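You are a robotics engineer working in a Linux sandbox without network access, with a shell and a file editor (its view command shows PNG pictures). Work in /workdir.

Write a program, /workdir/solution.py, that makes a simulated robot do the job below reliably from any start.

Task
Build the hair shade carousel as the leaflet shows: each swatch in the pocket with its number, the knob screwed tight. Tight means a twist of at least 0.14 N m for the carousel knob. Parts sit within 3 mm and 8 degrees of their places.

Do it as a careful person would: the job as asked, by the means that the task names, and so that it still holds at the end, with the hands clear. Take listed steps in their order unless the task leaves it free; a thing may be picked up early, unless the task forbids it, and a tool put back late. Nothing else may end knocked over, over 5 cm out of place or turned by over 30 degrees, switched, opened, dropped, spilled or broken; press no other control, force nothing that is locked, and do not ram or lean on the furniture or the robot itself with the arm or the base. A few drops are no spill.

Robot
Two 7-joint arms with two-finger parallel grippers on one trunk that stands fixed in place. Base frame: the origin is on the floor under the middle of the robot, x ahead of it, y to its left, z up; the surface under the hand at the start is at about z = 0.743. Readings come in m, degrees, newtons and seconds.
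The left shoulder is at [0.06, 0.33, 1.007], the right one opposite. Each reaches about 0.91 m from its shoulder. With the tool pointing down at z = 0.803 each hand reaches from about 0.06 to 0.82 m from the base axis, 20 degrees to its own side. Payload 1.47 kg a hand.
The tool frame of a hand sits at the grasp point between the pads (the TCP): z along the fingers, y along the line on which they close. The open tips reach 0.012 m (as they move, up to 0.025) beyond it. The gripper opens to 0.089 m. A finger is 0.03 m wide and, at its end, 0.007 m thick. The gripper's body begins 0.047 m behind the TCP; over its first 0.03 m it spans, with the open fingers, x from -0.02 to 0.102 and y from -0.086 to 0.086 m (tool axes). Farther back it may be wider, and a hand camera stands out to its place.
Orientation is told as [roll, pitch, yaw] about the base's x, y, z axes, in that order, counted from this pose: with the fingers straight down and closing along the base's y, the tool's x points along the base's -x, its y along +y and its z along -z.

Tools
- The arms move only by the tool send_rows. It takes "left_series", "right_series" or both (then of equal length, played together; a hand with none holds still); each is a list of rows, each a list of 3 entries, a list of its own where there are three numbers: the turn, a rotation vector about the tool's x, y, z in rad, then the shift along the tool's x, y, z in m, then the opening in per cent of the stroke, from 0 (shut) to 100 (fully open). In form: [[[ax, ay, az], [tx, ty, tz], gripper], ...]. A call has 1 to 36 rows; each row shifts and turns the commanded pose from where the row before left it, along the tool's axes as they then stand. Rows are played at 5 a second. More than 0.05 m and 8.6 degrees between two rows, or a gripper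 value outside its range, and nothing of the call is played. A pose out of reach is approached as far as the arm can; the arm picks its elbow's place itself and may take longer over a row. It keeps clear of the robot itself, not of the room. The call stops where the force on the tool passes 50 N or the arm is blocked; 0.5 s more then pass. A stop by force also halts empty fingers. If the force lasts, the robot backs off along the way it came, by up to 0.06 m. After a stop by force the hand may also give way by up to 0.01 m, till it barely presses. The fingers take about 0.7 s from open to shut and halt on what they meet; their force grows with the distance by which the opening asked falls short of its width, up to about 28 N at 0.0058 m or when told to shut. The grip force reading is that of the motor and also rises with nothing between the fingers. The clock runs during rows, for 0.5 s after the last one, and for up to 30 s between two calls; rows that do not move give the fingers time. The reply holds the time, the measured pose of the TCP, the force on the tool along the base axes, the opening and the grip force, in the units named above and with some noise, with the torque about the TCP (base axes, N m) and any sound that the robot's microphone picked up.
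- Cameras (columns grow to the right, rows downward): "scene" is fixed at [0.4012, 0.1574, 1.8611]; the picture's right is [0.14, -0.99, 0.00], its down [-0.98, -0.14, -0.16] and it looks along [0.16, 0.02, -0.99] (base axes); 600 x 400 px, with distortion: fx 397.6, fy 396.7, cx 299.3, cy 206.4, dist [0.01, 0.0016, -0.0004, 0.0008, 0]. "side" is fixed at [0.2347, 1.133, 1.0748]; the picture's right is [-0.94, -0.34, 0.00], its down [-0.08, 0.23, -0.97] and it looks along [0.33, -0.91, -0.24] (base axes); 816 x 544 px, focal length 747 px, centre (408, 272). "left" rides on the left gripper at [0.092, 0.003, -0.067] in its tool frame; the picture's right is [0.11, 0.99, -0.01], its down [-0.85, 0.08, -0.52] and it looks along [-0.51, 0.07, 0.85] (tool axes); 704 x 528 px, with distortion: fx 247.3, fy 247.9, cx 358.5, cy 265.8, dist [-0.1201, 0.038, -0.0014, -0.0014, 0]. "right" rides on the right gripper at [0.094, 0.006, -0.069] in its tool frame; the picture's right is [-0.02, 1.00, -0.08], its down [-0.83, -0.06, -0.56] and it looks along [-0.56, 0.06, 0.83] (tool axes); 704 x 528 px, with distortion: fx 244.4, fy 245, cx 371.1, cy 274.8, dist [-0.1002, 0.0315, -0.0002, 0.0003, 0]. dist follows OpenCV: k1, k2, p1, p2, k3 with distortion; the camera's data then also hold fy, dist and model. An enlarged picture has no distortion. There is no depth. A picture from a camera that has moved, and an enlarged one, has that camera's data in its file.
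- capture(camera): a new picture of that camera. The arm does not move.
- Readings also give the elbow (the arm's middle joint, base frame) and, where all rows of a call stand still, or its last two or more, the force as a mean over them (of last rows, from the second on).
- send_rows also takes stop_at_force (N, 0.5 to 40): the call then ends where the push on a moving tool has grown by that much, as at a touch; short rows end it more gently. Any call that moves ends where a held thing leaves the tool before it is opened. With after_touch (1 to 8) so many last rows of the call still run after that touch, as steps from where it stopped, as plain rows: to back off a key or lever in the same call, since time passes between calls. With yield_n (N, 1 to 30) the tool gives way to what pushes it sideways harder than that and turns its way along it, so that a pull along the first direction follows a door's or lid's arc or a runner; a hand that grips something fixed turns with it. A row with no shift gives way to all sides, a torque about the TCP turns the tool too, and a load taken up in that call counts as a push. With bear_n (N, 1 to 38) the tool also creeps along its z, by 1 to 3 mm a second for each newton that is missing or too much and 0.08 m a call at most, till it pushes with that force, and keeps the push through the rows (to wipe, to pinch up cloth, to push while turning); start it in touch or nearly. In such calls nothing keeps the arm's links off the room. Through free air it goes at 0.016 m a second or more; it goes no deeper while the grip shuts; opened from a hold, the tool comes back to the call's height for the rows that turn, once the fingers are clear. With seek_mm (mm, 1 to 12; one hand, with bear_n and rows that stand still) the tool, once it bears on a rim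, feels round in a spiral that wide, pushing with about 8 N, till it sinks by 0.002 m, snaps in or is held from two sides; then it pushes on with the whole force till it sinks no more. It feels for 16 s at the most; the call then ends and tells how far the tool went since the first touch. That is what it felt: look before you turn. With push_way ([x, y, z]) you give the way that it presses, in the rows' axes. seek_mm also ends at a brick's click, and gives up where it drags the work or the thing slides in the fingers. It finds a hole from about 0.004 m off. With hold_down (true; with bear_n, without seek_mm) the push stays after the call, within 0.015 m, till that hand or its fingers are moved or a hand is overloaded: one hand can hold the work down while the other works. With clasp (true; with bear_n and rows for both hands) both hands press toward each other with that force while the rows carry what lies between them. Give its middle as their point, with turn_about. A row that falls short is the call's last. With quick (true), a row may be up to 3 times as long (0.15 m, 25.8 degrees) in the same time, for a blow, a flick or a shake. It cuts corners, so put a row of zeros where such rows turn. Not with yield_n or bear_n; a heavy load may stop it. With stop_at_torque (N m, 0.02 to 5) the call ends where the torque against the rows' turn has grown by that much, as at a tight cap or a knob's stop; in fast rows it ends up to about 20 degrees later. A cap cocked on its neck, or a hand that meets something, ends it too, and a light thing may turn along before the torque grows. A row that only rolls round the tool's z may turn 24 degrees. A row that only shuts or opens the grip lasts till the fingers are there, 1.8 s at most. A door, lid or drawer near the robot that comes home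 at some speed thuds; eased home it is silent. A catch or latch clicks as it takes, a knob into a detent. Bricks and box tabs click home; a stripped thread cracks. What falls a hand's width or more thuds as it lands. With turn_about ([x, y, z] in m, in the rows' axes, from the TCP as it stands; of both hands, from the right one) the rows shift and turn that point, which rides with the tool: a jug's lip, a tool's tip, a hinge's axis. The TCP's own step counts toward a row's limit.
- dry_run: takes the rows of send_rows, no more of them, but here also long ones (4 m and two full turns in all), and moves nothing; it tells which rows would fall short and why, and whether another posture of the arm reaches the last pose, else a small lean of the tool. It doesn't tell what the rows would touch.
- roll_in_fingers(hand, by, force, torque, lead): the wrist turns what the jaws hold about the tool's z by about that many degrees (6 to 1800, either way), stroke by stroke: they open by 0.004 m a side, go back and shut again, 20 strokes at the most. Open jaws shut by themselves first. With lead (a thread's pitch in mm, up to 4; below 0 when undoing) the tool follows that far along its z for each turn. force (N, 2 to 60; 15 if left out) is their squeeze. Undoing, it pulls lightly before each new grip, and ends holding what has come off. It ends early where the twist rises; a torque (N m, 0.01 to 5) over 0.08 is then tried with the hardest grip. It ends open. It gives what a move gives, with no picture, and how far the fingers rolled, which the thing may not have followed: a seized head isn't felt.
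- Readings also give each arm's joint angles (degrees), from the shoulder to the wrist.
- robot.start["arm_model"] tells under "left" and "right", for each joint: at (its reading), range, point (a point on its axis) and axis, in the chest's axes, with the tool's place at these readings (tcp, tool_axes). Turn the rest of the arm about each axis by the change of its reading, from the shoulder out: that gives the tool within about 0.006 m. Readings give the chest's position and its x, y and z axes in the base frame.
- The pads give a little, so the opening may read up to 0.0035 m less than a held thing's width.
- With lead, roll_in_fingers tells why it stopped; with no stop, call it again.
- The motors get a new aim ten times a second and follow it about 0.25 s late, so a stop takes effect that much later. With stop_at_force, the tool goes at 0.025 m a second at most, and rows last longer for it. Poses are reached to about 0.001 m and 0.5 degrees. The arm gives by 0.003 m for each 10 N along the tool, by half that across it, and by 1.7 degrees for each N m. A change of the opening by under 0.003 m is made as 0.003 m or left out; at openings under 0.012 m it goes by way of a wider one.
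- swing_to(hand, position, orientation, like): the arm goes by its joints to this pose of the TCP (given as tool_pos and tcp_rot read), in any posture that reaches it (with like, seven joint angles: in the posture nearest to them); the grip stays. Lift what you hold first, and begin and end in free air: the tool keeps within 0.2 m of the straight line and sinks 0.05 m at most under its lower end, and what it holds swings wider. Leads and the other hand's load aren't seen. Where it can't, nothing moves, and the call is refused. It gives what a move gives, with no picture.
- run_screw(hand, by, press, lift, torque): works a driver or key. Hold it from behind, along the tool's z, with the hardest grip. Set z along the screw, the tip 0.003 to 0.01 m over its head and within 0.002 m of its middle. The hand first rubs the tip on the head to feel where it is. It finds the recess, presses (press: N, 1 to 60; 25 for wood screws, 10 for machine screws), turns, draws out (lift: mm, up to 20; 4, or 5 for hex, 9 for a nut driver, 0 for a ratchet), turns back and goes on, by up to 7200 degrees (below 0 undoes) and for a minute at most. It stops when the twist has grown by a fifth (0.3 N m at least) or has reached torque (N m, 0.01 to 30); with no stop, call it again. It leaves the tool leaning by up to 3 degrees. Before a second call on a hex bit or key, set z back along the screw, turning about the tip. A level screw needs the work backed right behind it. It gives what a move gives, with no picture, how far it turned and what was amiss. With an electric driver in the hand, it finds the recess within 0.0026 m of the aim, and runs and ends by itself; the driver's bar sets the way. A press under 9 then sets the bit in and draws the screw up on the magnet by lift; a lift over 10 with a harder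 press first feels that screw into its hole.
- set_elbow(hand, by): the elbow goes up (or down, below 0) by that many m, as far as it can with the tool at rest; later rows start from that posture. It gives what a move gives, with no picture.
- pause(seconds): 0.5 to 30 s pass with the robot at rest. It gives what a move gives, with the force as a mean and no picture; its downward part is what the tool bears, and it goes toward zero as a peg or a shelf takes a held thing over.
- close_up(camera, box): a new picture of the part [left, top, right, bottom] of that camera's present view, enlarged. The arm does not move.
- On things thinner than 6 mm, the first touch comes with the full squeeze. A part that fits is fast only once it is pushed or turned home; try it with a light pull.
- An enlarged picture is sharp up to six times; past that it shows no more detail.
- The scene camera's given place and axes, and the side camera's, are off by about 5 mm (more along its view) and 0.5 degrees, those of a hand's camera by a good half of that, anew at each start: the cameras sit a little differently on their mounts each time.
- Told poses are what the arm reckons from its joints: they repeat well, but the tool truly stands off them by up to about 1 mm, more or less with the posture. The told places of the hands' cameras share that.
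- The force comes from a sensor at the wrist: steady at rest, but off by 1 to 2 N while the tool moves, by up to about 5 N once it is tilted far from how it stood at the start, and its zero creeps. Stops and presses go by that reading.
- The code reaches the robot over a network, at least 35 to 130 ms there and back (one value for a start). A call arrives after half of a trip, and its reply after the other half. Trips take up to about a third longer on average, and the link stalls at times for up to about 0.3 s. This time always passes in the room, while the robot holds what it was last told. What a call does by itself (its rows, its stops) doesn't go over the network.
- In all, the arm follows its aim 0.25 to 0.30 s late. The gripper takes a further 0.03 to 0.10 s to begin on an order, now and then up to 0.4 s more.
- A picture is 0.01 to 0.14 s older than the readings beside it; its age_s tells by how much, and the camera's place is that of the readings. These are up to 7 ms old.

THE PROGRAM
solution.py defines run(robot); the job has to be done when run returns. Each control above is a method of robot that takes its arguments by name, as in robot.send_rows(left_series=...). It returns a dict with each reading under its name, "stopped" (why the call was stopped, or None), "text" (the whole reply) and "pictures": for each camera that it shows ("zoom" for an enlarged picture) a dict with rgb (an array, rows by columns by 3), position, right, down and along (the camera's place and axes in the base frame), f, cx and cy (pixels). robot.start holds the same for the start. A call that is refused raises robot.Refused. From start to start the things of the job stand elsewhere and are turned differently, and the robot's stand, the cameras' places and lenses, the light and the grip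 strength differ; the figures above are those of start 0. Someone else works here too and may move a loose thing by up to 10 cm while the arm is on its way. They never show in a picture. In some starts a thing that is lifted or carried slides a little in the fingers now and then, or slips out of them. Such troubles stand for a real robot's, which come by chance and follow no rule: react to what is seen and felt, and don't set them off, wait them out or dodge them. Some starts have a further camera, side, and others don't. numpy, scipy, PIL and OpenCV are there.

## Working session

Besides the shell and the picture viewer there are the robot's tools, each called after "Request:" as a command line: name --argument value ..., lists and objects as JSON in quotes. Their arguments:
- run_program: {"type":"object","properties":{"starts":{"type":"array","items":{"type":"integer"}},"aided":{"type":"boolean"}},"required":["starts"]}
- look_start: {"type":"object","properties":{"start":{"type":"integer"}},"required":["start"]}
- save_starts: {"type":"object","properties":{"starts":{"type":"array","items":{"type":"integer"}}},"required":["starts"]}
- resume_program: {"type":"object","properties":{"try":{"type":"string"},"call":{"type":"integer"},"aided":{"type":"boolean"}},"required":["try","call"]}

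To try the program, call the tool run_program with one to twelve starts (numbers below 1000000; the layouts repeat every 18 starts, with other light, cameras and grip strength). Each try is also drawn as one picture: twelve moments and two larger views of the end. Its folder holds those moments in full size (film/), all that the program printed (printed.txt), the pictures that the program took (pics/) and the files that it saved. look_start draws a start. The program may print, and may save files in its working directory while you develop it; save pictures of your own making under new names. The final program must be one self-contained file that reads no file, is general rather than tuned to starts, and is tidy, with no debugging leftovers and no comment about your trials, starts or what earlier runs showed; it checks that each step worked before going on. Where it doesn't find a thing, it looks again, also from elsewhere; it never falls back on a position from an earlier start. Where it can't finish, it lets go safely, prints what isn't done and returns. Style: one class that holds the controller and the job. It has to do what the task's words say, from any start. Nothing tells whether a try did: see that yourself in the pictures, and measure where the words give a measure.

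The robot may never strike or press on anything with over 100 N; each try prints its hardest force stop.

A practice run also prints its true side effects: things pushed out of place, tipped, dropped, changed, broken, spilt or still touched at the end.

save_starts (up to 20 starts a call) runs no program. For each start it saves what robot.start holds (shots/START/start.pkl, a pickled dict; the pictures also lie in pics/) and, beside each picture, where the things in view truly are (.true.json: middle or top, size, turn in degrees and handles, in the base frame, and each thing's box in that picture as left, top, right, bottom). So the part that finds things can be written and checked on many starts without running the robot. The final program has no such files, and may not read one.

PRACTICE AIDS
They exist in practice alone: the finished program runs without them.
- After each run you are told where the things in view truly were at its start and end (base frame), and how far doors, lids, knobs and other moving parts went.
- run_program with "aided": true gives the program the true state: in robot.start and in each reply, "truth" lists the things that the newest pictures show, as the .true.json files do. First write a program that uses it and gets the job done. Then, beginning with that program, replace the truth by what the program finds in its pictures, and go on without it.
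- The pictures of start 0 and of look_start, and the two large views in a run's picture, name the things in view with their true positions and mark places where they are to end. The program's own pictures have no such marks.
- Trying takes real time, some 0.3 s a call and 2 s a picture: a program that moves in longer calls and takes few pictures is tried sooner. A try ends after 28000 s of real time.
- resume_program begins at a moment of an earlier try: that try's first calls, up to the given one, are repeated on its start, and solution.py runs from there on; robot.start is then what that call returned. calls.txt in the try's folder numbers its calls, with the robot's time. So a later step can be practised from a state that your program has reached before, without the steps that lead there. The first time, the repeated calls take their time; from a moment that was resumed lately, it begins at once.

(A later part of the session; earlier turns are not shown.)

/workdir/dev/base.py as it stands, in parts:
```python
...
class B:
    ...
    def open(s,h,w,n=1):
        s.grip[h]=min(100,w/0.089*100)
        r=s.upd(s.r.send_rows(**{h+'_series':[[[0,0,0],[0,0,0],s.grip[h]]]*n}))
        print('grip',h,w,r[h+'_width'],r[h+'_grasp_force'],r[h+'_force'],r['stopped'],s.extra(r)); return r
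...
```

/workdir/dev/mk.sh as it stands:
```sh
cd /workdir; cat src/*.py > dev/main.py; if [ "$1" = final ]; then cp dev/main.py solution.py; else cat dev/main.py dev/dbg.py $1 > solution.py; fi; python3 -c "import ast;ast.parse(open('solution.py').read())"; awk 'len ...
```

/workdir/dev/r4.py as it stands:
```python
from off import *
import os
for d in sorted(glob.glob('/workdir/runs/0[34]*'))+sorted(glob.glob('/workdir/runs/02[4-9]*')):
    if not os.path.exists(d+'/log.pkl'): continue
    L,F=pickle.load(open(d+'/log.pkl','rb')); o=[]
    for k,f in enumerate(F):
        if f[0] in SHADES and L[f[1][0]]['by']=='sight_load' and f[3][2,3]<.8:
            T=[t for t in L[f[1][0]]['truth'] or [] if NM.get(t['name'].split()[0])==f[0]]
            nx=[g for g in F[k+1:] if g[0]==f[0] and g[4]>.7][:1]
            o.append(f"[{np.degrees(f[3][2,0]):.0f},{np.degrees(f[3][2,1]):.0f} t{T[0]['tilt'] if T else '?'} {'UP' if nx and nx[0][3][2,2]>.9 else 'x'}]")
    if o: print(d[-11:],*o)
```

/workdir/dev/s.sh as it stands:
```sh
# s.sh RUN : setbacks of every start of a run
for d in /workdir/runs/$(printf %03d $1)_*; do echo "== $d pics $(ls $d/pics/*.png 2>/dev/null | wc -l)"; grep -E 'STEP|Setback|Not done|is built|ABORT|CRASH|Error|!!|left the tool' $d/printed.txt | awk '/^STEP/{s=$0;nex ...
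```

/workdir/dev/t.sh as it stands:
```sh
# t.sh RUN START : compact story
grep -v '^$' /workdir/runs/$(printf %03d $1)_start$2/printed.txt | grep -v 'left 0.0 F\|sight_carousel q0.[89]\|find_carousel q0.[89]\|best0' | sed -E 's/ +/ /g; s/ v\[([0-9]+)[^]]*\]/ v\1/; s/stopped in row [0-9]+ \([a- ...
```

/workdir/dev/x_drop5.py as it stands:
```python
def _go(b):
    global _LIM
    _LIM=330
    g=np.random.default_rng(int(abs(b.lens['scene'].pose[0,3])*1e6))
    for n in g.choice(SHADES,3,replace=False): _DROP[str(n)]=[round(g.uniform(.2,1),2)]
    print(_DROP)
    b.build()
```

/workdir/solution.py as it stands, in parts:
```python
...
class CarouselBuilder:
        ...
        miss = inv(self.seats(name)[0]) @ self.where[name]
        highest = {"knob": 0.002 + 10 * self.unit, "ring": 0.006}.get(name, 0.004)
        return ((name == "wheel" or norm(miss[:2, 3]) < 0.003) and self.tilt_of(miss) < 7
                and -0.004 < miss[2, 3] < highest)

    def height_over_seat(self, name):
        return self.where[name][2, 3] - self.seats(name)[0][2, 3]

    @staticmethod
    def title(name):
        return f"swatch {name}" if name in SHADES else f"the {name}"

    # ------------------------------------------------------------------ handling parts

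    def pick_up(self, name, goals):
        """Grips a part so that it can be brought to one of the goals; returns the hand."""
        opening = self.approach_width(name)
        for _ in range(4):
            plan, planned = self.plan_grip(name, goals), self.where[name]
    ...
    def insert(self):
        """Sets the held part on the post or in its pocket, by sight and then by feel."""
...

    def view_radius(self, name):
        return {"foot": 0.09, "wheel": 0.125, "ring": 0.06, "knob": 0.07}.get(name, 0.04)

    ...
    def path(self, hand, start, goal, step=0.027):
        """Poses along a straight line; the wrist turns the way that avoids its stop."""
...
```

```bash
cd /workdir; for r in "40 44" "40 47" "40 49" "42 56" "42 59"; do echo "== $r"; sh dev/t.sh $r | grep -B3 -A3 -E 'sight_load.*ttilt [4-9]$' | grep -v 'fit wheel' | cut -c1-92; done
```

```text
== 40 44
 plan 10.2 left spin -62 lean 50 [-23.4 0.6 35. ]
 fit 10.2 v273 sight_load q0.92 [418.7 236.3 879.7] tilt 7.2 ERR [ 0.6 -0.2 0.1] ttilt 0
 lower 1203 left 13.3 F [0.2, -0.3, 0.9] w 0.0225
 fit 10.2 v275 sight_load q0.90 [415.5 231.4 891.7] tilt 0.9 ERR [0.5 0. 0.4] ttilt 7
 lower 1210 left 13.2 F [0.3, -0.1, 0.9] w 0.0225
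 stop 1211  it sank and bears again, or is held from two sides; the comm
 fit 10.2 v278 look_again q0.99 [418.4 231.7 784.8] tilt 0.3 ERR [0.5 0.9 0.5] ttilt 0
== 40 47
 fit 10.2 v147 sight_load q0.88 [502.2 88.9 875. ] tilt 4.0 ERR [-0.5 -0.5 0.9] ttilt 1
 lower 649 left 13.1 F [1.2, 1.3, 0.7] w 0.0224
 fit 10.2 v149 sight_load q0.93 [501.6 86.9 877.8] tilt 3.2 ERR [-0.3 0.3 0.8] ttilt 4
 lower 656 left 13.1 F [1.5, 1.2, 1.2] w 0.0224
 stop 657  it sank and bears again, or is held from two sides; the com
== 40 49
 fit 10.2 v148 sight_load q0.92 [479.9 131.6 879.1] tilt 5.4 ERR [-0.8 0.4 0.5] ttilt 1
 lower 641 left 15.5 F [-0.6, -3.0, 1.8] w 0.0244
 fit 10.2 v150 sight_load q0.93 [477.4 131.8 884.7] tilt 0.4 ERR [-0.9 1. 0.3] ttilt 7
 lower 649 left 15.2 F [0.1, -3.2, 1.9] w 0.0244
 stop 650  it sank and bears again, or is held from two sides; the com
== 42 56
 plan 6.4 left spin -93 lean 50 [23.3 -0.5 35.4]
 fit 6.4 v111 sight_load q0.95 [449.5 182.8 870.9] tilt 7.4 ERR [-0.5 -2.3 -0.2] ttilt 1
 lower 476 left 13.5 F [0.8, 1.3, 2.8] w 0.0226
 fit 6.4 v113 sight_load q0.95 [448.7 180.5 881.2] tilt 0.4 ERR [-0.4 -2.7 -0.5] ttilt 8
 lower 483 left 12.9 F [0.8, 1.5, 3.6] w 0.0226
 stop 484  it sank and bears again, or is held from two sides; the comm
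 fit 6.4 v116 look_again q0.99 [448.5 180.1 774.9] tilt 0.2 ERR [-0.5 -0.8 1.2] ttilt 0
== 42 59
 plan 6.4 left spin -92 lean 50 [22.9 -0.2 36.9]
 fit 6.4 v92 sight_load q0.97 [459.9 52.4 880. ] tilt 8.8 ERR [-1. 0.6 0.8] ttilt 2
 lower 398 left 14.3 F [-0.5, 0.4, 1.5] w 0.0232
 fit 6.4 v94 sight_load q0.95 [458.6 56. 892.4] tilt 0.9 ERR [-0.7 1.5 0.7] ttilt 7
 lower 406 left 14.2 F [-1.0, 0.2, 1.4] w 0.0232
 stop 407  it sank and bears again, or is held from two sides; the comm
 fit 6.4 v97 look_again q0.99 [458.4 56.3 784.3] tilt 0.7 ERR [ 0.1 -2. 1.5] ttilt 0
```

```bash
cd /workdir; sh dev/mk.sh dev/x_drop5.py
```

```text
1776 dev/main.py
```

Request:
run_program --starts '[52,59,58,66]' --aided true

```text
start 52: the program ran to its end; ended at 2367 s after 805 calls; force stops 0; side effects: none; picture: runs/043_start52/film.png
truly, at the start (base frame, m): carousel foot middle [0.726, 0.227, 0.788], turned -100.0 degrees; bearing ring middle [0.623, 0.656, 0.757], turned 64.0 degrees; shade wheel middle [0.764, 0.577, 0.769], turned -29.0 degrees; black hair swatch middle [0.75, -0.099, 0.793], turned -79.0 degrees; brown hair swatch middle [0.688, -0.036, 0.793], turned -91.0 degrees; purple hair swatch middle [0.634, -0.216, 0.793], turned -107.0 degrees; red hair swatch middle [0.64, -0.093, 0.793], turned -92.0 degrees; orange hair swatch middle [0.715, -0.123, 0.793], turned 77.0 degrees; gold hair swatch middle [0.556, -0.045, 0.793], turned 78.0 degrees; beige hair swatch middle [0.573, -0.14, 0.793], turned 88.0 degrees; cream hair swatch middle [0.753, -0.203, 0.793], turned 84.0 degrees; carousel knob middle [0.602, 0.552, 0.763], turned -67.0 degrees
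truly, at the end (base frame, m): carousel foot middle [0.449, 0.12, 0.788], turned -131.0 degrees; bearing ring middle [0.45, 0.12, 0.776], turned 6.0 degrees; shade wheel middle [0.449, 0.12, 0.798], turned -75.0 degrees; black hair swatch middle [0.39, 0.104, 0.828], turned -75.0 degrees; brown hair swatch middle [0.418, 0.067, 0.828], turned -30.0 degrees; purple hair swatch middle [0.465, 0.061, 0.828], turned 15.0 degrees; red hair swatch middle [0.502, 0.089, 0.828], turned -120.0 degrees; orange hair swatch middle [0.509, 0.136, 0.828], turned 105.0 degrees; gold hair swatch middle [0.48, 0.173, 0.828], turned -30.0 degrees; beige hair swatch middle [0.433, 0.179, 0.828], turned -165.0 degrees; cream hair swatch middle [0.396, 0.151, 0.828], turned 60.0 degrees; carousel knob middle [0.449, 0.12, 0.827], turned -132.0 degrees

start 59: the program ran to its end; ended at 2122 s after 760 calls; force stops 0; side effects: none; picture: runs/043_start59/film.png
truly, at the start (base frame, m): carousel foot middle [0.667, 0.086, 0.784], turned 55.0 degrees; bearing ring middle [0.641, 0.41, 0.752], turned 17.0 degrees; shade wheel middle [0.792, 0.418, 0.764], turned -147.0 degrees; black hair swatch middle [0.603, -0.248, 0.789], turned -97.0 degrees; brown hair swatch middle [0.577, -0.156, 0.789], turned 107.0 degrees; purple hair swatch middle [0.722, -0.243, 0.789], turned 88.0 degrees; red hair swatch middle [0.776, -0.317, 0.789], turned -87.0 degrees; orange hair swatch middle [0.773, -0.204, 0.789], turned -97.0 degrees; gold hair swatch middle [0.655, -0.29, 0.789], turned -93.0 degrees; beige hair swatch middle [0.706, -0.159, 0.789], turned -82.0 degrees; cream hair swatch middle [0.674, -0.18, 0.789], turned -81.0 degrees; carousel knob middle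 [0.677, 0.329, 0.758], turned -43.0 degrees; swatch tray middle [0.693, -0.216, 0.752], turned -92.0 degrees
truly, at the end (base frame, m): carousel foot middle [0.458, 0.12, 0.784], turned 55.0 degrees; bearing ring middle [0.458, 0.12, 0.772], turned -26.0 degrees; shade wheel middle [0.457, 0.119, 0.794], turned 178.0 degrees; black hair swatch middle [0.459, 0.182, 0.824], turned -2.0 degrees; brown hair swatch middle [0.414, 0.165, 0.824], turned -137.0 degrees; purple hair swatch middle [0.394, 0.121, 0.824], turned 88.0 degrees; red hair swatch middle [0.412, 0.076, 0.824], turned -47.0 degrees; orange hair swatch middle [0.456, 0.057, 0.824], turned -2.0 degrees; gold hair swatch middle [0.5, 0.074, 0.824], turned -137.0 degrees; beige hair swatch middle [0.52, 0.118, 0.824], turned -92.0 degrees; cream hair swatch middle [0.503, 0.162, 0.824], turned -47.0 degrees; carousel knob middle [0.458, 0.12, 0.823], turned -79.0 degrees

start 58: the program ran to its end; ended at 1987 s after 690 calls; force stops 0; side effects: none; picture: runs/043_start58/film.png
truly, at the start (base frame, m): carousel foot middle [0.645, 0.071, 0.785], turned 107.0 degrees; bearing ring middle [0.55, 0.389, 0.753], turned -87.0 degrees; shade wheel middle [0.683, 0.427, 0.765], turned 163.0 degrees; black hair swatch middle [0.591, -0.242, 0.79], turned 82.0 degrees; brown hair swatch middle [0.643, -0.177, 0.79], turned 48.0 degrees; purple hair swatch middle [0.592, -0.169, 0.79], turned 52.0 degrees; red hair swatch middle [0.627, -0.101, 0.79], turned 48.0 degrees; orange hair swatch middle [0.787, -0.21, 0.79], turned -114.0 degrees; gold hair swatch middle [0.673, -0.217, 0.79], turned -118.0 degrees; beige hair swatch middle [0.736, -0.301, 0.79], turned 67.0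 degrees; cream hair swatch middle [0.715, -0.123, 0.79], turned 80.0 degrees; carousel knob middle [0.603, 0.3, 0.759], turned 92.0 degrees; swatch tray middle [0.678, -0.193, 0.753], turned -113.0 degrees
truly, at the end (base frame, m): carousel foot middle [0.449, 0.121, 0.785], turned 108.0 degrees; bearing ring middle [0.449, 0.121, 0.773], turned -118.0 degrees; shade wheel middle [0.449, 0.121, 0.796], turned 135.0 degrees; black hair swatch middle [0.493, 0.165, 0.826], turned 135.0 degrees; brown hair swatch middle [0.449, 0.183, 0.826], turned -180.0 degrees; purple hair swatch middle [0.405, 0.165, 0.826], turned 45.0 degrees; red hair swatch middle [0.386, 0.12, 0.826], turned 90.0 degrees; orange hair swatch middle [0.405, 0.076, 0.826], turned 135.0 degrees; gold hair swatch middle [0.45, 0.058, 0.826], turned -180.0 degrees; beige hair swatch middle [0.494, 0.076, 0.826], turned 45.0 degrees; cream hair swatch middle [0.512, 0.121, 0.826], turned 90.0 degrees; carousel knob middle [0.449, 0.121, 0.825], turned 82.0 degrees

start 66: the program ran to its end; ended at 1640 s after 600 calls; force stops 0; side effects: none; picture: runs/043_start66/film.png
truly, at the start (base frame, m): carousel foot middle [0.661, 0.324, 0.788], turned 44.0 degrees; bearing ring middle [0.554, 0.683, 0.756], turned -3.0 degrees; shade wheel middle [0.69, 0.614, 0.768], turned -43.0 degrees; black hair swatch middle [0.653, -0.112, 0.794], turned 62.0 degrees; brown hair swatch middle [0.666, -0.021, 0.794], turned -115.0 degrees; purple hair swatch middle [0.618, -0.08, 0.794], turned 61.0 degrees; red hair swatch middle [0.542, -0.095, 0.794], turned 72.0 degrees; orange hair swatch middle [0.565, -0.171, 0.794], turned 63.0 degrees; gold hair swatch middle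 [0.7, -0.194, 0.794], turned -113.0 degrees; beige hair swatch middle [0.741, -0.094, 0.794], turned -105.0 degrees; cream hair swatch middle [0.548, 0.033, 0.794], turned -110.0 degrees; carousel knob middle [0.539, 0.618, 0.762], turned -82.0 degrees; swatch tray middle [0.638, -0.094, 0.755], turned -105.0 degrees
truly, at the end (base frame, m): carousel foot middle [0.399, 0.166, 0.788], turned 14.0 degrees; bearing ring middle [0.399, 0.166, 0.776], turned -61.0 degrees; shade wheel middle [0.399, 0.166, 0.8], turned -108.0 degrees; black hair swatch middle [0.337, 0.187, 0.831], turned 72.0 degrees; brown hair swatch middle [0.34, 0.137, 0.831], turned 117.0 degrees; purple hair swatch middle [0.378, 0.104, 0.831], turned 162.0 degrees; red hair swatch middle [0.428, 0.107, 0.831], turned 27.0 degrees; orange hair swatch middle [0.461, 0.146, 0.831], turned 72.0 degrees; gold hair swatch middle [0.457, 0.195, 0.831], turned -63.0 degrees; beige hair swatch middle [0.419, 0.228, 0.831], turned -18.0 degrees; cream hair swatch middle [0.37, 0.225, 0.831], turned -153.0 degrees; carousel knob middle [0.399, 0.166, 0.83], turned -76.0 degrees
```

```bash
cd /workdir; cp -r src dev/src_v9; sh dev/s.sh 43 80 | grep -v 'thud\|STEP\|slipped'; cd dev; sed -i "s#sorted(glob.glob('/workdir/runs/0\[34\]\*'))+sorted(glob.glob('/workdir/runs/02\[4-9\]\*'))#sorted(glob.glob('/workdir/runs/043*'))#" r4.py; python3 r4.py
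```

```text
== /workdir/runs/043_start52 pics 209
  !! 317 right hand out of reach, approached as far as the arm can row 21 (row 2
  !! 319 right hand out of reach, approached as far as the arm can row 2 (row 2:
      2 Setback: the fingers met something on the way to swatch 7.3
  stop 677 stopped in row 5 (right hand): the held thing left the tool; the comm
The carousel is built; the knob bore a twist of 0.34 N m.
== /workdir/runs/043_start58 pics 176
Setback: the fingers met something on the way to swatch 7.3
The carousel is built; the knob bore a twist of 0.23 N m.
== /workdir/runs/043_start59 pics 194
Setback: the fingers did not get swatch 1.0
      2 Setback: the fingers met something on the way to swatch 8.1
The carousel is built; the knob bore a twist of 0.24 N m.
== /workdir/runs/043_start66 pics 148
The carousel is built; the knob bore a twist of 0.27 N m.
043_start52 [-0,0 t0 x] [-0,-1 t1 UP] [-0,-0 t0 UP]
043_start58 [-0,-1 t1 UP] [0,-0 t0 UP]
043_start59 [0,1 t1 UP] [0,0 t1 UP]
043_start66 [0,-0 t0 UP]
```

```bash
cd /workdir; sh dev/mk.sh final; python3 - <<'E'
import ast,re
s=open('solution.py').read(); t=ast.parse(s)
print(len(s.splitlines()),'lines; long:',[i+1 for i,l in enumerate(s.splitlines()) if len(l)>100])
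names=[n.name for n in ast.walk(t) if isinstance(n,ast.FunctionDef)]+[x.id for n in t.body if isinstance(n,ast.Assign) for tg in n.targets for x in ast.walk(tg) if isinstance(x,ast.Name)]+[(a.asname or a.name) for n in t.body if isinstance(n,(ast.Import,ast.ImportFrom)) for a in n.names]
print('unused',[n for n in names if len(re.findall(r'\b'+n+r'\b',s))<2])
for f in ast.walk(t):
    if isinstance(f,ast.FunctionDef):
        st={n.id for n in ast.walk(f) if isinstance(n,ast.Name) and isinstance(n.ctx,ast.Store)}|{a.arg for a in f.args.args}; ld={n.id for n in ast.walk(f) if isinstance(n,ast.Name) and isinstance(n.ctx,ast.Load)}
        if st-ld-{'_'}: print(f.name,st-ld-{'_'})
print([n.name for n in t.body if isinstance(n,(ast.ClassDef,ast.FunctionDef))])
E
grep -n -i 'print(\|open(\|truth\|pickle\|imwrite\|earlier run\|layout\|sleep' solution.py; tail -8 solution.py
```

```text
1776 dev/main.py
1776 lines; long: []
unused ['__init__']
view_radius {'self'}
['CarouselBuilder', 'run']
208:        print("Not done: " + "; ".join(undone) if undone else
222:                print(f"Setback: {trouble}")
226:                print(f"Setback: {trouble}")
1475:    def read_print(self, view, grey, frames, size, play):
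1494:        return np.maximum(*(self.read_print(view, ink * grey, frames, 1.46, 2)[0]
1501:        likeness = self.read_print(view, view.paper, [self.label_frame(pose, view)], 1, 1)[0][0]
1541:            likeness, shifts = self.read_print(view, view.paper, frames, 1, 12)
        return np.degrees(np.arctan2(vector[1], vector[0]))

    def raised(self, pose, height):
        return self.frame((0, 0, height)) @ pose


def run(robot):
    CarouselBuilder(robot).build()
```

```bash
cd /workdir; python3 - <<'E'
import sys; sys.path.insert(0,'dev'); from rep import *
rep("    def view_radius(self, name):\n","    @staticmethod\n    def view_radius(name):\n")
E
sh dev/mk.sh final; python3 -c "import ast;ast.parse(open('solution.py').read())"; grep -c Dbg solution.py; md5sum solution.py; cp solution.py dev/final_a.py
```

```text
1777 dev/main.py
0
f2fa1540e8cd33079adaab877de0894a  solution.py
```

Request:
run_program --starts '[132,133,134,135,136,137,138,139,140,141,142,143]'

```text
start 132: the program ran to its end; ended at 1078 s after 440 calls; force stops 0; side effects: none; picture: runs/044_start132/film.png
truly, at the start (base frame, m): carousel foot middle [0.604, 0.125, 0.776], turned -123.0 degrees; bearing ring middle [0.462, 0.505, 0.745], turned -3.0 degrees; shade wheel middle [0.611, 0.445, 0.757], turned 110.0 degrees; black hair swatch middle [0.514, -0.164, 0.782], turned 98.0 degrees; brown hair swatch middle [0.712, -0.07, 0.782], turned -100.0 degrees; purple hair swatch middle [0.579, -0.106, 0.782], turned 104.0 degrees; red hair swatch middle [0.614, -0.186, 0.782], turned 83.0 degrees; orange hair swatch middle [0.663, -0.17, 0.782], turned 97.0 degrees; gold hair swatch middle [0.646, -0.071, 0.782], turned 107.0 degrees; beige hair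 swatch middle [0.734, -0.168, 0.782], turned -88.0 degrees; cream hair swatch middle [0.527, -0.049, 0.782], turned 91.0 degrees; carousel knob middle [0.472, 0.415, 0.751], turned 104.0 degrees; swatch tray middle [0.63, -0.123, 0.745], turned -89.0 degrees; carousel tray middle [0.576, 0.435, 0.741], turned -100.0 degrees
truly, at the end (base frame, m): carousel foot middle [0.45, 0.12, 0.776], turned -122.0 degrees; bearing ring middle [0.45, 0.121, 0.765], turned -63.0 degrees; shade wheel middle [0.45, 0.12, 0.787], turned 63.0 degrees; black hair swatch middle [0.506, 0.091, 0.818], turned 63.0 degrees; brown hair swatch middle [0.51, 0.139, 0.818], turned -72.0 degrees; purple hair swatch middle [0.479, 0.176, 0.818], turned 153.0 degrees; red hair swatch middle [0.43, 0.18, 0.818], turned -162.0 degrees; orange hair swatch middle [0.393, 0.149, 0.818], turned 63.0 degrees; gold hair swatch middle [0.389, 0.101, 0.818], turned 108.0 degrees; beige hair swatch middle [0.421, 0.064, 0.818], turned -27.0 degrees; cream hair swatch middle [0.469, 0.06, 0.818], turned -162.0 degrees; carousel knob middle [0.45, 0.12, 0.817], turned 1.0 degrees
Setback: the knob is not where it was expected
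The carousel is built; the knob bore a twist of 0.25 N m.

start 133: the program ran to its end; ended at 1083 s after 433 calls; force stops 0; side effects: none; picture: runs/044_start133/film.png
truly, at the start (base frame, m): carousel foot middle [0.667, 0.147, 0.782], turned -52.0 degrees; bearing ring middle [0.52, 0.503, 0.749], turned -152.0 degrees; shade wheel middle [0.672, 0.48, 0.761], turned 142.0 degrees; black hair swatch middle [0.658, -0.061, 0.787], turned -99.0 degrees; brown hair swatch middle [0.574, -0.166, 0.787], turned -77.0 degrees; purple hair swatch middle [0.78, -0.121, 0.787], turned 101.0 degrees; red hair swatch middle [0.567, -0.023, 0.787], turned 100.0 degrees; orange hair swatch middle [0.793, -0.177, 0.787], turned 75.0 degrees; gold hair swatch middle [0.74, -0.053, 0.787], turned -86.0 degrees; beige hair swatch middle [0.662, -0.17, 0.787], turned -79.0 degrees; cream hair swatch middle [0.731, -0.168, 0.787], turned 98.0 degrees; carousel knob middle [0.569, 0.38, 0.755], turned 72.0 degrees; swatch tray middle [0.69, -0.116, 0.749], turned -93.0 degrees
truly, at the end (base frame, m): carousel foot middle [0.45, 0.12, 0.782], turned -52.0 degrees; bearing ring middle [0.45, 0.121, 0.77], turned 140.0 degrees; shade wheel middle [0.45, 0.12, 0.793], turned 107.0 degrees; black hair swatch middle [0.513, 0.14, 0.825], turned -73.0 degrees; brown hair swatch middle [0.481, 0.178, 0.825], turned -28.0 degrees; purple hair swatch middle [0.431, 0.183, 0.825], turned -163.0 degrees; red hair swatch middle [0.392, 0.151, 0.825], turned 62.0 degrees; orange hair swatch middle [0.388, 0.101, 0.825], turned 107.0 degrees; gold hair swatch middle [0.42, 0.062, 0.825], turned -28.0 degrees; beige hair swatch middle [0.47, 0.058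, 0.825], turned 17.0 degrees; cream hair swatch middle [0.508, 0.09, 0.825], turned -118.0 degrees; carousel knob middle [0.45, 0.12, 0.824], turned -59.0 degrees
The carousel is built; the knob bore a twist of 0.23 N m.

start 134: the program ran to its end; ended at 1104 s after 439 calls; force stops 0; side effects: none; picture: runs/044_start134/film.png
truly, at the start (base frame, m): carousel foot middle [0.661, 0.29, 0.785], turned 96.0 degrees; bearing ring middle [0.533, 0.625, 0.755], turned 61.0 degrees; shade wheel middle [0.671, 0.689, 0.767], turned -119.0 degrees; black hair swatch middle [0.591, 0.029, 0.79], turned 55.0 degrees; brown hair swatch middle [0.556, 0.093, 0.79], turned 62.0 degrees; purple hair swatch middle [0.552, -0.046, 0.79], turned -115.0 degrees; red hair swatch middle [0.68, 0.018, 0.79], turned -105.0 degrees; orange hair swatch middle [0.71, -0.008, 0.79], turned -131.0 degrees; gold hair swatch middle [0.686, -0.136, 0.79], turned 75.0 degrees; beige hair swatch middle [0.501, 0.008, 0.79], turned 47.0 degrees; cream hair swatch middle [0.629, -0.037, 0.79], turned -109.0 degrees; carousel knob middle [0.585, 0.536, 0.761], turned -66.0 degrees; swatch tray middle [0.625, -0.011, 0.755], turned -116.0 degrees
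truly, at the end (base frame, m): carousel foot middle [0.39, 0.175, 0.785], turned 59.0 degrees; bearing ring middle [0.39, 0.175, 0.774], turned 8.0 degrees; shade wheel middle [0.39, 0.175, 0.795], turned -162.0 degrees; black hair swatch middle [0.371, 0.232, 0.824], turned 18.0 degrees; brown hair swatch middle [0.337, 0.202, 0.824], turned 63.0 degrees; purple hair swatch middle [0.333, 0.156, 0.824], turned -72.0 degrees; red hair swatch middle [0.363, 0.121, 0.824], turned -27.0 degrees; orange hair swatch middle [0.409, 0.118, 0.824], turned -162.0 degrees; gold hair swatch middle [0.444, 0.148, 0.824], turned 63.0 degrees; beige hair swatch middle [0.447, 0.193, 0.824], turned 108.0 degrees; cream hair swatch middle [0.417, 0.228, 0.824], turned -26.0 degrees; carousel knob middle [0.39, 0.175, 0.823], turned -82.0 degrees
Setback: the foot is not where it was expected
The carousel is built; the knob bore a twist of 0.23 N m.

start 135: the program ran to its end; ended at 1648 s after 467 calls; force stops 0; side effects: none; picture: runs/044_start135/film.png
truly, at the start (base frame, m): carousel foot middle [0.7, 0.193, 0.778], turned -160.0 degrees; bearing ring middle [0.567, 0.515, 0.745], turned 125.0 degrees; shade wheel middle [0.717, 0.488, 0.758], turned 131.0 degrees; black hair swatch middle [0.688, -0.236, 0.783], turned 82.0 degrees; brown hair swatch middle [0.627, -0.173, 0.783], turned 82.0 degrees; purple hair swatch middle [0.749, -0.18, 0.783], turned -99.0 degrees; red hair swatch middle [0.749, -0.298, 0.783], turned 82.0 degrees; orange hair swatch middle [0.527, -0.211, 0.783], turned 76.0 degrees; gold hair swatch middle [0.571, -0.085, 0.783], turned -100.0 degrees; beige hair swatch middle [0.676, -0.134, 0.783], turned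 68.0 degrees; cream hair swatch middle [0.605, -0.303, 0.783], turned 68.0 degrees; carousel knob middle [0.611, 0.405, 0.751], turned -68.0 degrees
truly, at the end (base frame, m): carousel foot middle [0.447, 0.124, 0.778], turned -158.0 degrees; bearing ring middle [0.447, 0.124, 0.766], turned 67.0 degrees; shade wheel middle [0.447, 0.124, 0.789], turned 83.0 degrees; black hair swatch middle [0.513, 0.116, 0.821], turned 83.0 degrees; brown hair swatch middle [0.499, 0.164, 0.821], turned 128.0 degrees; purple hair swatch middle [0.456, 0.189, 0.821], turned -7.0 degrees; red hair swatch middle [0.407, 0.176, 0.821], turned -142.0 degrees; orange hair swatch middle [0.382, 0.132, 0.821], turned 83.0 degrees; gold hair swatch middle [0.395, 0.083, 0.821], turned -52.0 degrees; beige hair swatch middle [0.439, 0.058, 0.821], turned 173.0 degrees; cream hair swatch middle [0.488, 0.071, 0.821], turned -142.0 degrees; carousel knob middle [0.447, 0.124, 0.82], turned 89.0 degrees
Setback: the foot is not where it was expected
The carousel is built; the knob bore a twist of 0.24 N m.

start 136: the program ran to its end; ended at 1088 s after 434 calls; force stops 0; side effects: none; picture: runs/044_start136/film.png
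truly, at the start (base frame, m): carousel foot middle [0.61, 0.131, 0.782], turned 33.0 degrees; bearing ring middle [0.626, 0.594, 0.754], turned 68.0 degrees; shade wheel middle [0.732, 0.532, 0.765], turned 39.0 degrees; black hair swatch middle [0.59, -0.076, 0.787], turned -113.0 degrees; brown hair swatch middle [0.693, -0.142, 0.787], turned -90.0 degrees; purple hair swatch middle [0.513, -0.052, 0.787], turned 90.0 degrees; red hair swatch middle [0.583, -0.173, 0.787], turned -110.0 degrees; orange hair swatch middle [0.539, -0.137, 0.787], turned 76.0 degrees; gold hair swatch middle [0.621, -0.169, 0.787], turned 86.0 degrees; beige hair swatch middle [0.666, -0.092, 0.787], turned 85.0 degrees; cream hair swatch middle [0.71, -0.219, 0.787], turned -88.0 degrees; carousel knob middle [0.551, 0.496, 0.759], turned 29.0 degrees; swatch tray middle [0.621, -0.131, 0.753], turned -97.0 degrees
truly, at the end (base frame, m): carousel foot middle [0.448, 0.127, 0.782], turned 31.0 degrees; bearing ring middle [0.448, 0.127, 0.771], turned 37.0 degrees; shade wheel middle [0.449, 0.127, 0.792], turned -1.0 degrees; black hair swatch middle [0.448, 0.069, 0.819], turned -1.0 degrees; brown hair swatch middle [0.489, 0.086, 0.819], turned -136.0 degrees; purple hair swatch middle [0.506, 0.126, 0.819], turned 89.0 degrees; red hair swatch middle [0.49, 0.167, 0.819], turned -46.0 degrees; orange hair swatch middle [0.449, 0.184, 0.819], turned 179.0 degrees; gold hair swatch middle [0.408, 0.168, 0.819], turned -136.0 degrees; beige hair swatch middle [0.391, 0.127, 0.819], turned 89.0 degrees; cream hair swatch middle [0.408, 0.087, 0.819], turned -46.0 degrees; carousel knob middle [0.448, 0.127, 0.819], turned -25.0 degrees
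The carousel is built; the knob bore a twist of 0.23 N m.

start 137: the program ran to its end; ended at 1118 s after 463 calls; force stops 0; side effects: none; picture: runs/044_start137/film.png
truly, at the start (base frame, m): carousel foot middle [0.664, 0.099, 0.777], turned -38.0 degrees; bearing ring middle [0.594, 0.479, 0.747], turned 24.0 degrees; shade wheel middle [0.714, 0.415, 0.759], turned 137.0 degrees; black hair swatch middle [0.722, -0.159, 0.782], turned -91.0 degrees; brown hair swatch middle [0.678, -0.122, 0.782], turned 77.0 degrees; purple hair swatch middle [0.605, -0.164, 0.782], turned -89.0 degrees; red hair swatch middle [0.556, -0.189, 0.782], turned 88.0 degrees; orange hair swatch middle [0.727, -0.275, 0.782], turned -100.0 degrees; gold hair swatch middle [0.588, -0.217, 0.782], turned 68.0 degrees; beige hair swatch middle [0.668, -0.219, 0.782], turned 87.0 degrees; cream hair swatch middle [0.529, -0.091, 0.782], turned -106.0 degrees; carousel knob middle [0.542, 0.387, 0.753], turned -42.0 degrees; swatch tray middle [0.642, -0.17, 0.747], turned -93.0 degrees
truly, at the end (base frame, m): carousel foot middle [0.443, 0.122, 0.777], turned -39.0 degrees; bearing ring middle [0.443, 0.122, 0.766], turned -16.0 degrees; shade wheel middle [0.443, 0.122, 0.787], turned 106.0 degrees; black hair swatch middle [0.501, 0.138, 0.817], turned -74.0 degrees; brown hair swatch middle [0.472, 0.174, 0.817], turned 150.0 degrees; purple hair swatch middle [0.426, 0.18, 0.817], turned 16.0 degrees; red hair swatch middle [0.389, 0.152, 0.817], turned 61.0 degrees; orange hair swatch middle [0.384, 0.106, 0.817], turned -74.0 degrees; gold hair swatch middle [0.413, 0.069, 0.817], turned 151.0 degrees; beige hair swatch middle [0.459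, 0.063, 0.817], turned -164.0 degrees; cream hair swatch middle [0.496, 0.092, 0.817], turned -120.0 degrees; carousel knob middle [0.443, 0.122, 0.816], turned 128.0 degrees
The carousel is built; the knob bore a twist of 0.29 N m.

start 138: the program ran to its end; ended at 1089 s after 440 calls; force stops 0; side effects: none; picture: runs/044_start138/film.png
truly, at the start (base frame, m): carousel foot middle [0.661, 0.324, 0.788], turned 44.0 degrees; bearing ring middle [0.554, 0.683, 0.756], turned -3.0 degrees; shade wheel middle [0.69, 0.614, 0.768], turned -43.0 degrees; black hair swatch middle [0.653, -0.112, 0.794], turned 62.0 degrees; brown hair swatch middle [0.666, -0.021, 0.794], turned -115.0 degrees; purple hair swatch middle [0.618, -0.08, 0.794], turned 61.0 degrees; red hair swatch middle [0.542, -0.095, 0.794], turned 72.0 degrees; orange hair swatch middle [0.565, -0.171, 0.794], turned 63.0 degrees; gold hair swatch middle [0.7, -0.194, 0.794], turned -113.0 degrees; beige hair swatch middle [0.741, -0.094, 0.794], turned -105.0 degrees; cream hair swatch middle [0.548, 0.033, 0.794], turned -110.0 degrees; carousel knob middle [0.539, 0.618, 0.762], turned -82.0 degrees
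truly, at the end (base frame, m): carousel foot middle [0.419, 0.151, 0.788], turned 14.0 degrees; bearing ring middle [0.419, 0.15, 0.776], turned -61.0 degrees; shade wheel middle [0.419, 0.15, 0.8], turned -111.0 degrees; black hair swatch middle [0.357, 0.173, 0.831], turned 69.0 degrees; brown hair swatch middle [0.36, 0.123, 0.831], turned -66.0 degrees; purple hair swatch middle [0.396, 0.089, 0.831], turned 159.0 degrees; red hair swatch middle [0.446, 0.091, 0.831], turned 24.0 degrees; orange hair swatch middle [0.48, 0.127, 0.831], turned 69.0 degrees; gold hair swatch middle [0.479, 0.177, 0.831], turned -66.0 degrees; beige hair swatch middle [0.442, 0.211, 0.831], turned -21.0 degrees; cream hair swatch middle [0.392, 0.21, 0.831], turned -156.0 degrees; carousel knob middle [0.419, 0.151, 0.83], turned -78.0 degrees
truly, parts that move: pink aftercare box left front ear turns from 90 (shut) to 0 (open) degrees: -0 at the start, -0 to -0 on the way, -0 at the end
The carousel is built; the knob bore a twist of 0.47 N m.

start 139: the program ran to its end; ended at 1054 s after 417 calls; force stops 0; side effects: none; picture: runs/044_start139/film.png
truly, at the start (base frame, m): carousel foot middle [0.595, 0.255, 0.775], turned 130.0 degrees; bearing ring middle [0.451, 0.591, 0.742], turned 88.0 degrees; shade wheel middle [0.612, 0.555, 0.755], turned 156.0 degrees; black hair swatch middle [0.781, -0.1, 0.781], turned -95.0 degrees; brown hair swatch middle [0.684, 0.051, 0.781], turned -75.0 degrees; purple hair swatch middle [0.547, 0.014, 0.781], turned 92.0 degrees; red hair swatch middle [0.622, -0.018, 0.781], turned 97.0 degrees; orange hair swatch middle [0.721, -0.01, 0.781], turned -82.0 degrees; gold hair swatch middle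 [0.674, -0.049, 0.781], turned -90.0 degrees; beige hair swatch middle [0.552, -0.093, 0.781], turned 100.0 degrees; cream hair swatch middle [0.627, -0.159, 0.781], turned 90.0 degrees; carousel knob middle [0.483, 0.459, 0.748], turned 174.0 degrees; swatch tray middle [0.652, -0.049, 0.742], turned -80.0 degrees
truly, at the end (base frame, m): carousel foot middle [0.414, 0.161, 0.775], turned 101.0 degrees; bearing ring middle [0.414, 0.161, 0.763], turned 29.0 degrees; shade wheel middle [0.414, 0.161, 0.787], turned 104.0 degrees; black hair swatch middle [0.478, 0.176, 0.818], turned -76.0 degrees; brown hair swatch middle [0.448, 0.217, 0.818], turned -31.0 degrees; purple hair swatch middle [0.399, 0.225, 0.818], turned -166.0 degrees; red hair swatch middle [0.358, 0.194, 0.818], turned 59.0 degrees; orange hair swatch middle [0.351, 0.144, 0.818], turned -76.0 degrees; gold hair swatch middle [0.381, 0.104, 0.818], turned -31.0 degrees; beige hair swatch middle [0.43, 0.097, 0.818], turned -166.0 degrees; cream hair swatch middle [0.471, 0.127, 0.818], turned 59.0 degrees; carousel knob middle [0.414, 0.161, 0.818], turned -169.0 degrees; carousel tray middle [0.575, 0.547, 0.738], turned -79.0 degrees
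The carousel is built; the knob bore a twist of 0.24 N m.

start 140: the program ran to its end; ended at 1045 s after 418 calls; force stops 0; side effects: none; picture: runs/044_start140/film.png
truly, at the start (base frame, m): carousel foot middle [0.715, 0.116, 0.787], turned 93.0 degrees; bearing ring middle [0.564, 0.402, 0.755], turned 67.0 degrees; shade wheel middle [0.723, 0.375, 0.767], turned -20.0 degrees; black hair swatch middle [0.645, -0.163, 0.792], turned -94.0 degrees; brown hair swatch middle [0.832, -0.353, 0.792], turned -110.0 degrees; purple hair swatch middle [0.76, -0.175, 0.792], turned -105.0 degrees; red hair swatch middle [0.62, -0.252, 0.792], turned 84.0 degrees; orange hair swatch middle [0.687, -0.327, 0.792], turned 72.0 degrees; gold hair swatch middle [0.82, -0.216, 0.792], turned 74.0 degrees; beige hair swatch middle [0.706, -0.244, 0.792], turned 68.0 degrees; cream hair swatch middle [0.752, -0.278, 0.792], turned -102.0 degrees; carousel knob middle [0.61, 0.29, 0.761], turned 172.0 degrees; carousel tray middle [0.691, 0.378, 0.751], turned -80.0 degrees; swatch tray middle [0.742, -0.246, 0.755], turned -94.0 degrees
truly, at the end (base frame, m): carousel foot middle [0.45, 0.12, 0.787], turned 92.0 degrees; bearing ring middle [0.45, 0.119, 0.775], turned 38.0 degrees; shade wheel middle [0.45, 0.119, 0.798], turned -44.0 degrees; black hair swatch middle [0.406, 0.074, 0.829], turned -44.0 degrees; brown hair swatch middle [0.451, 0.056, 0.829], turned 1.0 degrees; purple hair swatch middle [0.496, 0.075, 0.829], turned 46.0 degrees; red hair swatch middle [0.514, 0.12, 0.829], turned 91.0 degrees; orange hair swatch middle [0.494, 0.165, 0.829], turned 136.0 degrees; gold hair swatch middle [0.449, 0.183, 0.829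], turned -180.0 degrees; beige hair swatch middle [0.405, 0.164, 0.829], turned -134.0 degrees; cream hair swatch middle [0.386, 0.119, 0.829], turned -89.0 degrees; carousel knob middle [0.45, 0.12, 0.828], turned -77.0 degrees
The carousel is built; the knob bore a twist of 0.24 N m.

start 141: the program ran to its end; ended at 1298 s after 496 calls; force stops 0; side effects: none; picture: runs/044_start141/film.png
truly, at the start (base frame, m): carousel foot middle [0.654, 0.055, 0.784], turned 1.0 degrees; bearing ring middle [0.582, 0.398, 0.754], turned -11.0 degrees; shade wheel middle [0.702, 0.318, 0.766], turned -18.0 degrees; black hair swatch middle [0.512, -0.296, 0.789], turned -104.0 degrees; brown hair swatch middle [0.543, -0.169, 0.789], turned 56.0 degrees; purple hair swatch middle [0.584, -0.246, 0.789], turned 59.0 degrees; red hair swatch middle [0.556, -0.336, 0.789], turned -125.0 degrees; orange hair swatch middle [0.691, -0.354, 0.789], turned -108.0 degrees; gold hair swatch middle [0.7, -0.295, 0.789], turned 63.0 degrees; beige hair swatch middle [0.628, -0.334, 0.789], turned -120.0 degrees; cream hair swatch middle [0.668, -0.19, 0.789], turned 67.0 degrees; carousel knob middle [0.535, 0.311, 0.76], turned -144.0 degrees; swatch tray middle [0.624, -0.28, 0.754], turned -107.0 degrees
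truly, at the end (base frame, m): carousel foot middle [0.449, 0.111, 0.784], turned 30.0 degrees; bearing ring middle [0.449, 0.111, 0.773], turned -41.0 degrees; shade wheel middle [0.449, 0.11, 0.795], turned -44.0 degrees; black hair swatch middle [0.407, 0.067, 0.824], turned -44.0 degrees; brown hair swatch middle [0.45, 0.05, 0.824], turned -179.0 degrees; purple hair swatch middle [0.493, 0.068, 0.824], turned 46.0 degrees; red hair swatch middle [0.51, 0.111, 0.824], turned -90.0 degrees; orange hair swatch middle [0.492, 0.153, 0.824], turned -44.0 degrees; gold hair swatch middle [0.449, 0.171, 0.824], turned -179.0 degrees; beige hair swatch middle [0.406, 0.153, 0.824], turned 46.0 degrees; cream hair swatch middle [0.389, 0.109, 0.824], turned 91.0 degrees; carousel knob middle [0.449, 0.111, 0.823], turned 148.0 degrees
Setback: the foot has shifted in the fingers
The carousel is built; the knob bore a twist of 0.32 N m.

start 142: the program ran to its end; ended at 1568 s after 591 calls; force stops 0; side effects: none; picture: runs/044_start142/film.png
truly, at the start (base frame, m): carousel foot middle [0.726, 0.228, 0.788], turned -100.0 degrees; bearing ring middle [0.622, 0.656, 0.757], turned 65.0 degrees; shade wheel middle [0.764, 0.577, 0.769], turned -29.0 degrees; black hair swatch middle [0.75, -0.099, 0.793], turned -79.0 degrees; brown hair swatch middle [0.688, -0.036, 0.793], turned -91.0 degrees; purple hair swatch middle [0.634, -0.216, 0.793], turned -107.0 degrees; red hair swatch middle [0.64, -0.093, 0.793], turned -92.0 degrees; orange hair swatch middle [0.715, -0.122, 0.793], turned 77.0 degrees; gold hair swatch middle [0.556, -0.045, 0.793], turned 78.0 degrees; beige hair swatch middle [0.573, -0.14, 0.793], turned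 88.0 degrees; cream hair swatch middle [0.753, -0.202, 0.793], turned 84.0 degrees; carousel knob middle [0.602, 0.553, 0.763], turned -67.0 degrees; swatch tray middle [0.673, -0.119, 0.757], turned -92.0 degrees
truly, at the end (base frame, m): carousel foot middle [0.448, 0.121, 0.788], turned -70.0 degrees; bearing ring middle [0.449, 0.122, 0.776], turned 5.0 degrees; shade wheel middle [0.448, 0.121, 0.798], turned -74.0 degrees; black hair swatch middle [0.389, 0.104, 0.828], turned -74.0 degrees; brown hair swatch middle [0.419, 0.067, 0.828], turned -29.0 degrees; purple hair swatch middle [0.466, 0.062, 0.828], turned 16.0 degrees; red hair swatch middle [0.503, 0.091, 0.828], turned -119.0 degrees; orange hair swatch middle [0.507, 0.138, 0.828], turned 106.0 degrees; gold hair swatch middle [0.478, 0.175, 0.828], turned 151.0 degrees; beige hair swatch middle [0.431, 0.18, 0.828], turned -164.0 degrees; cream hair swatch middle [0.394, 0.15, 0.828], turned 61.0 degrees; carousel knob middle [0.448, 0.121, 0.827], turned -128.0 degrees
Setback: the left hand does not get to its place
Setback: the foot is not where it was expected
The carousel is built; the knob bore a twist of 0.23 N m.

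start 143: the program ran to its end; ended at 1039 s after 414 calls; force stops 0; side effects: none; picture: runs/044_start143/film.png
truly, at the start (base frame, m): carousel foot middle [0.63, 0.191, 0.789], turned -138.0 degrees; bearing ring middle [0.48, 0.559, 0.756], turned 12.0 degrees; shade wheel middle [0.643, 0.561, 0.768], turned -48.0 degrees; black hair swatch middle [0.62, -0.234, 0.794], turned -87.0 degrees; brown hair swatch middle [0.563, -0.149, 0.794], turned 86.0 degrees; purple hair swatch middle [0.554, -0.035, 0.794], turned 77.0 degrees; red hair swatch middle [0.677, -0.08, 0.794], turned 99.0 degrees; orange hair swatch middle [0.684, -0.186, 0.794], turned -98.0 degrees; gold hair swatch middle [0.758, -0.252, 0.794], turned 90.0 degrees; beige hair swatch middle [0.759, -0.143, 0.794], turned 82.0 degrees; cream hair swatch middle [0.623, -0.123, 0.794], turned 82.0 degrees; carousel knob middle [0.507, 0.457, 0.762], turned 93.0 degrees; swatch tray middle [0.656, -0.155, 0.756], turned -98.0 degrees
truly, at the end (base frame, m): carousel foot middle [0.45, 0.119, 0.789], turned -138.0 degrees; bearing ring middle [0.45, 0.119, 0.777], turned -48.0 degrees; shade wheel middle [0.449, 0.118, 0.8], turned -89.0 degrees; black hair swatch middle [0.384, 0.117, 0.832], turned -89.0 degrees; brown hair swatch middle [0.404, 0.071, 0.832], turned 136.0 degrees; purple hair swatch middle [0.451, 0.053, 0.832], turned -179.0 degrees; red hair swatch middle [0.497, 0.073, 0.832], turned 46.0 degrees; orange hair swatch middle [0.515, 0.12, 0.832], turned -89.0 degrees; gold hair swatch middle [0.495, 0.166, 0.832], turned 136.0 degrees; beige hair swatch middle [0.448, 0.184, 0.832], turned -180.0 degrees; cream hair swatch middle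 [0.402, 0.164, 0.832], turned -134.0 degrees; carousel knob middle [0.45, 0.119, 0.831], turned 58.0 degrees
The carousel is built; the knob bore a twist of 0.24 N m.
```

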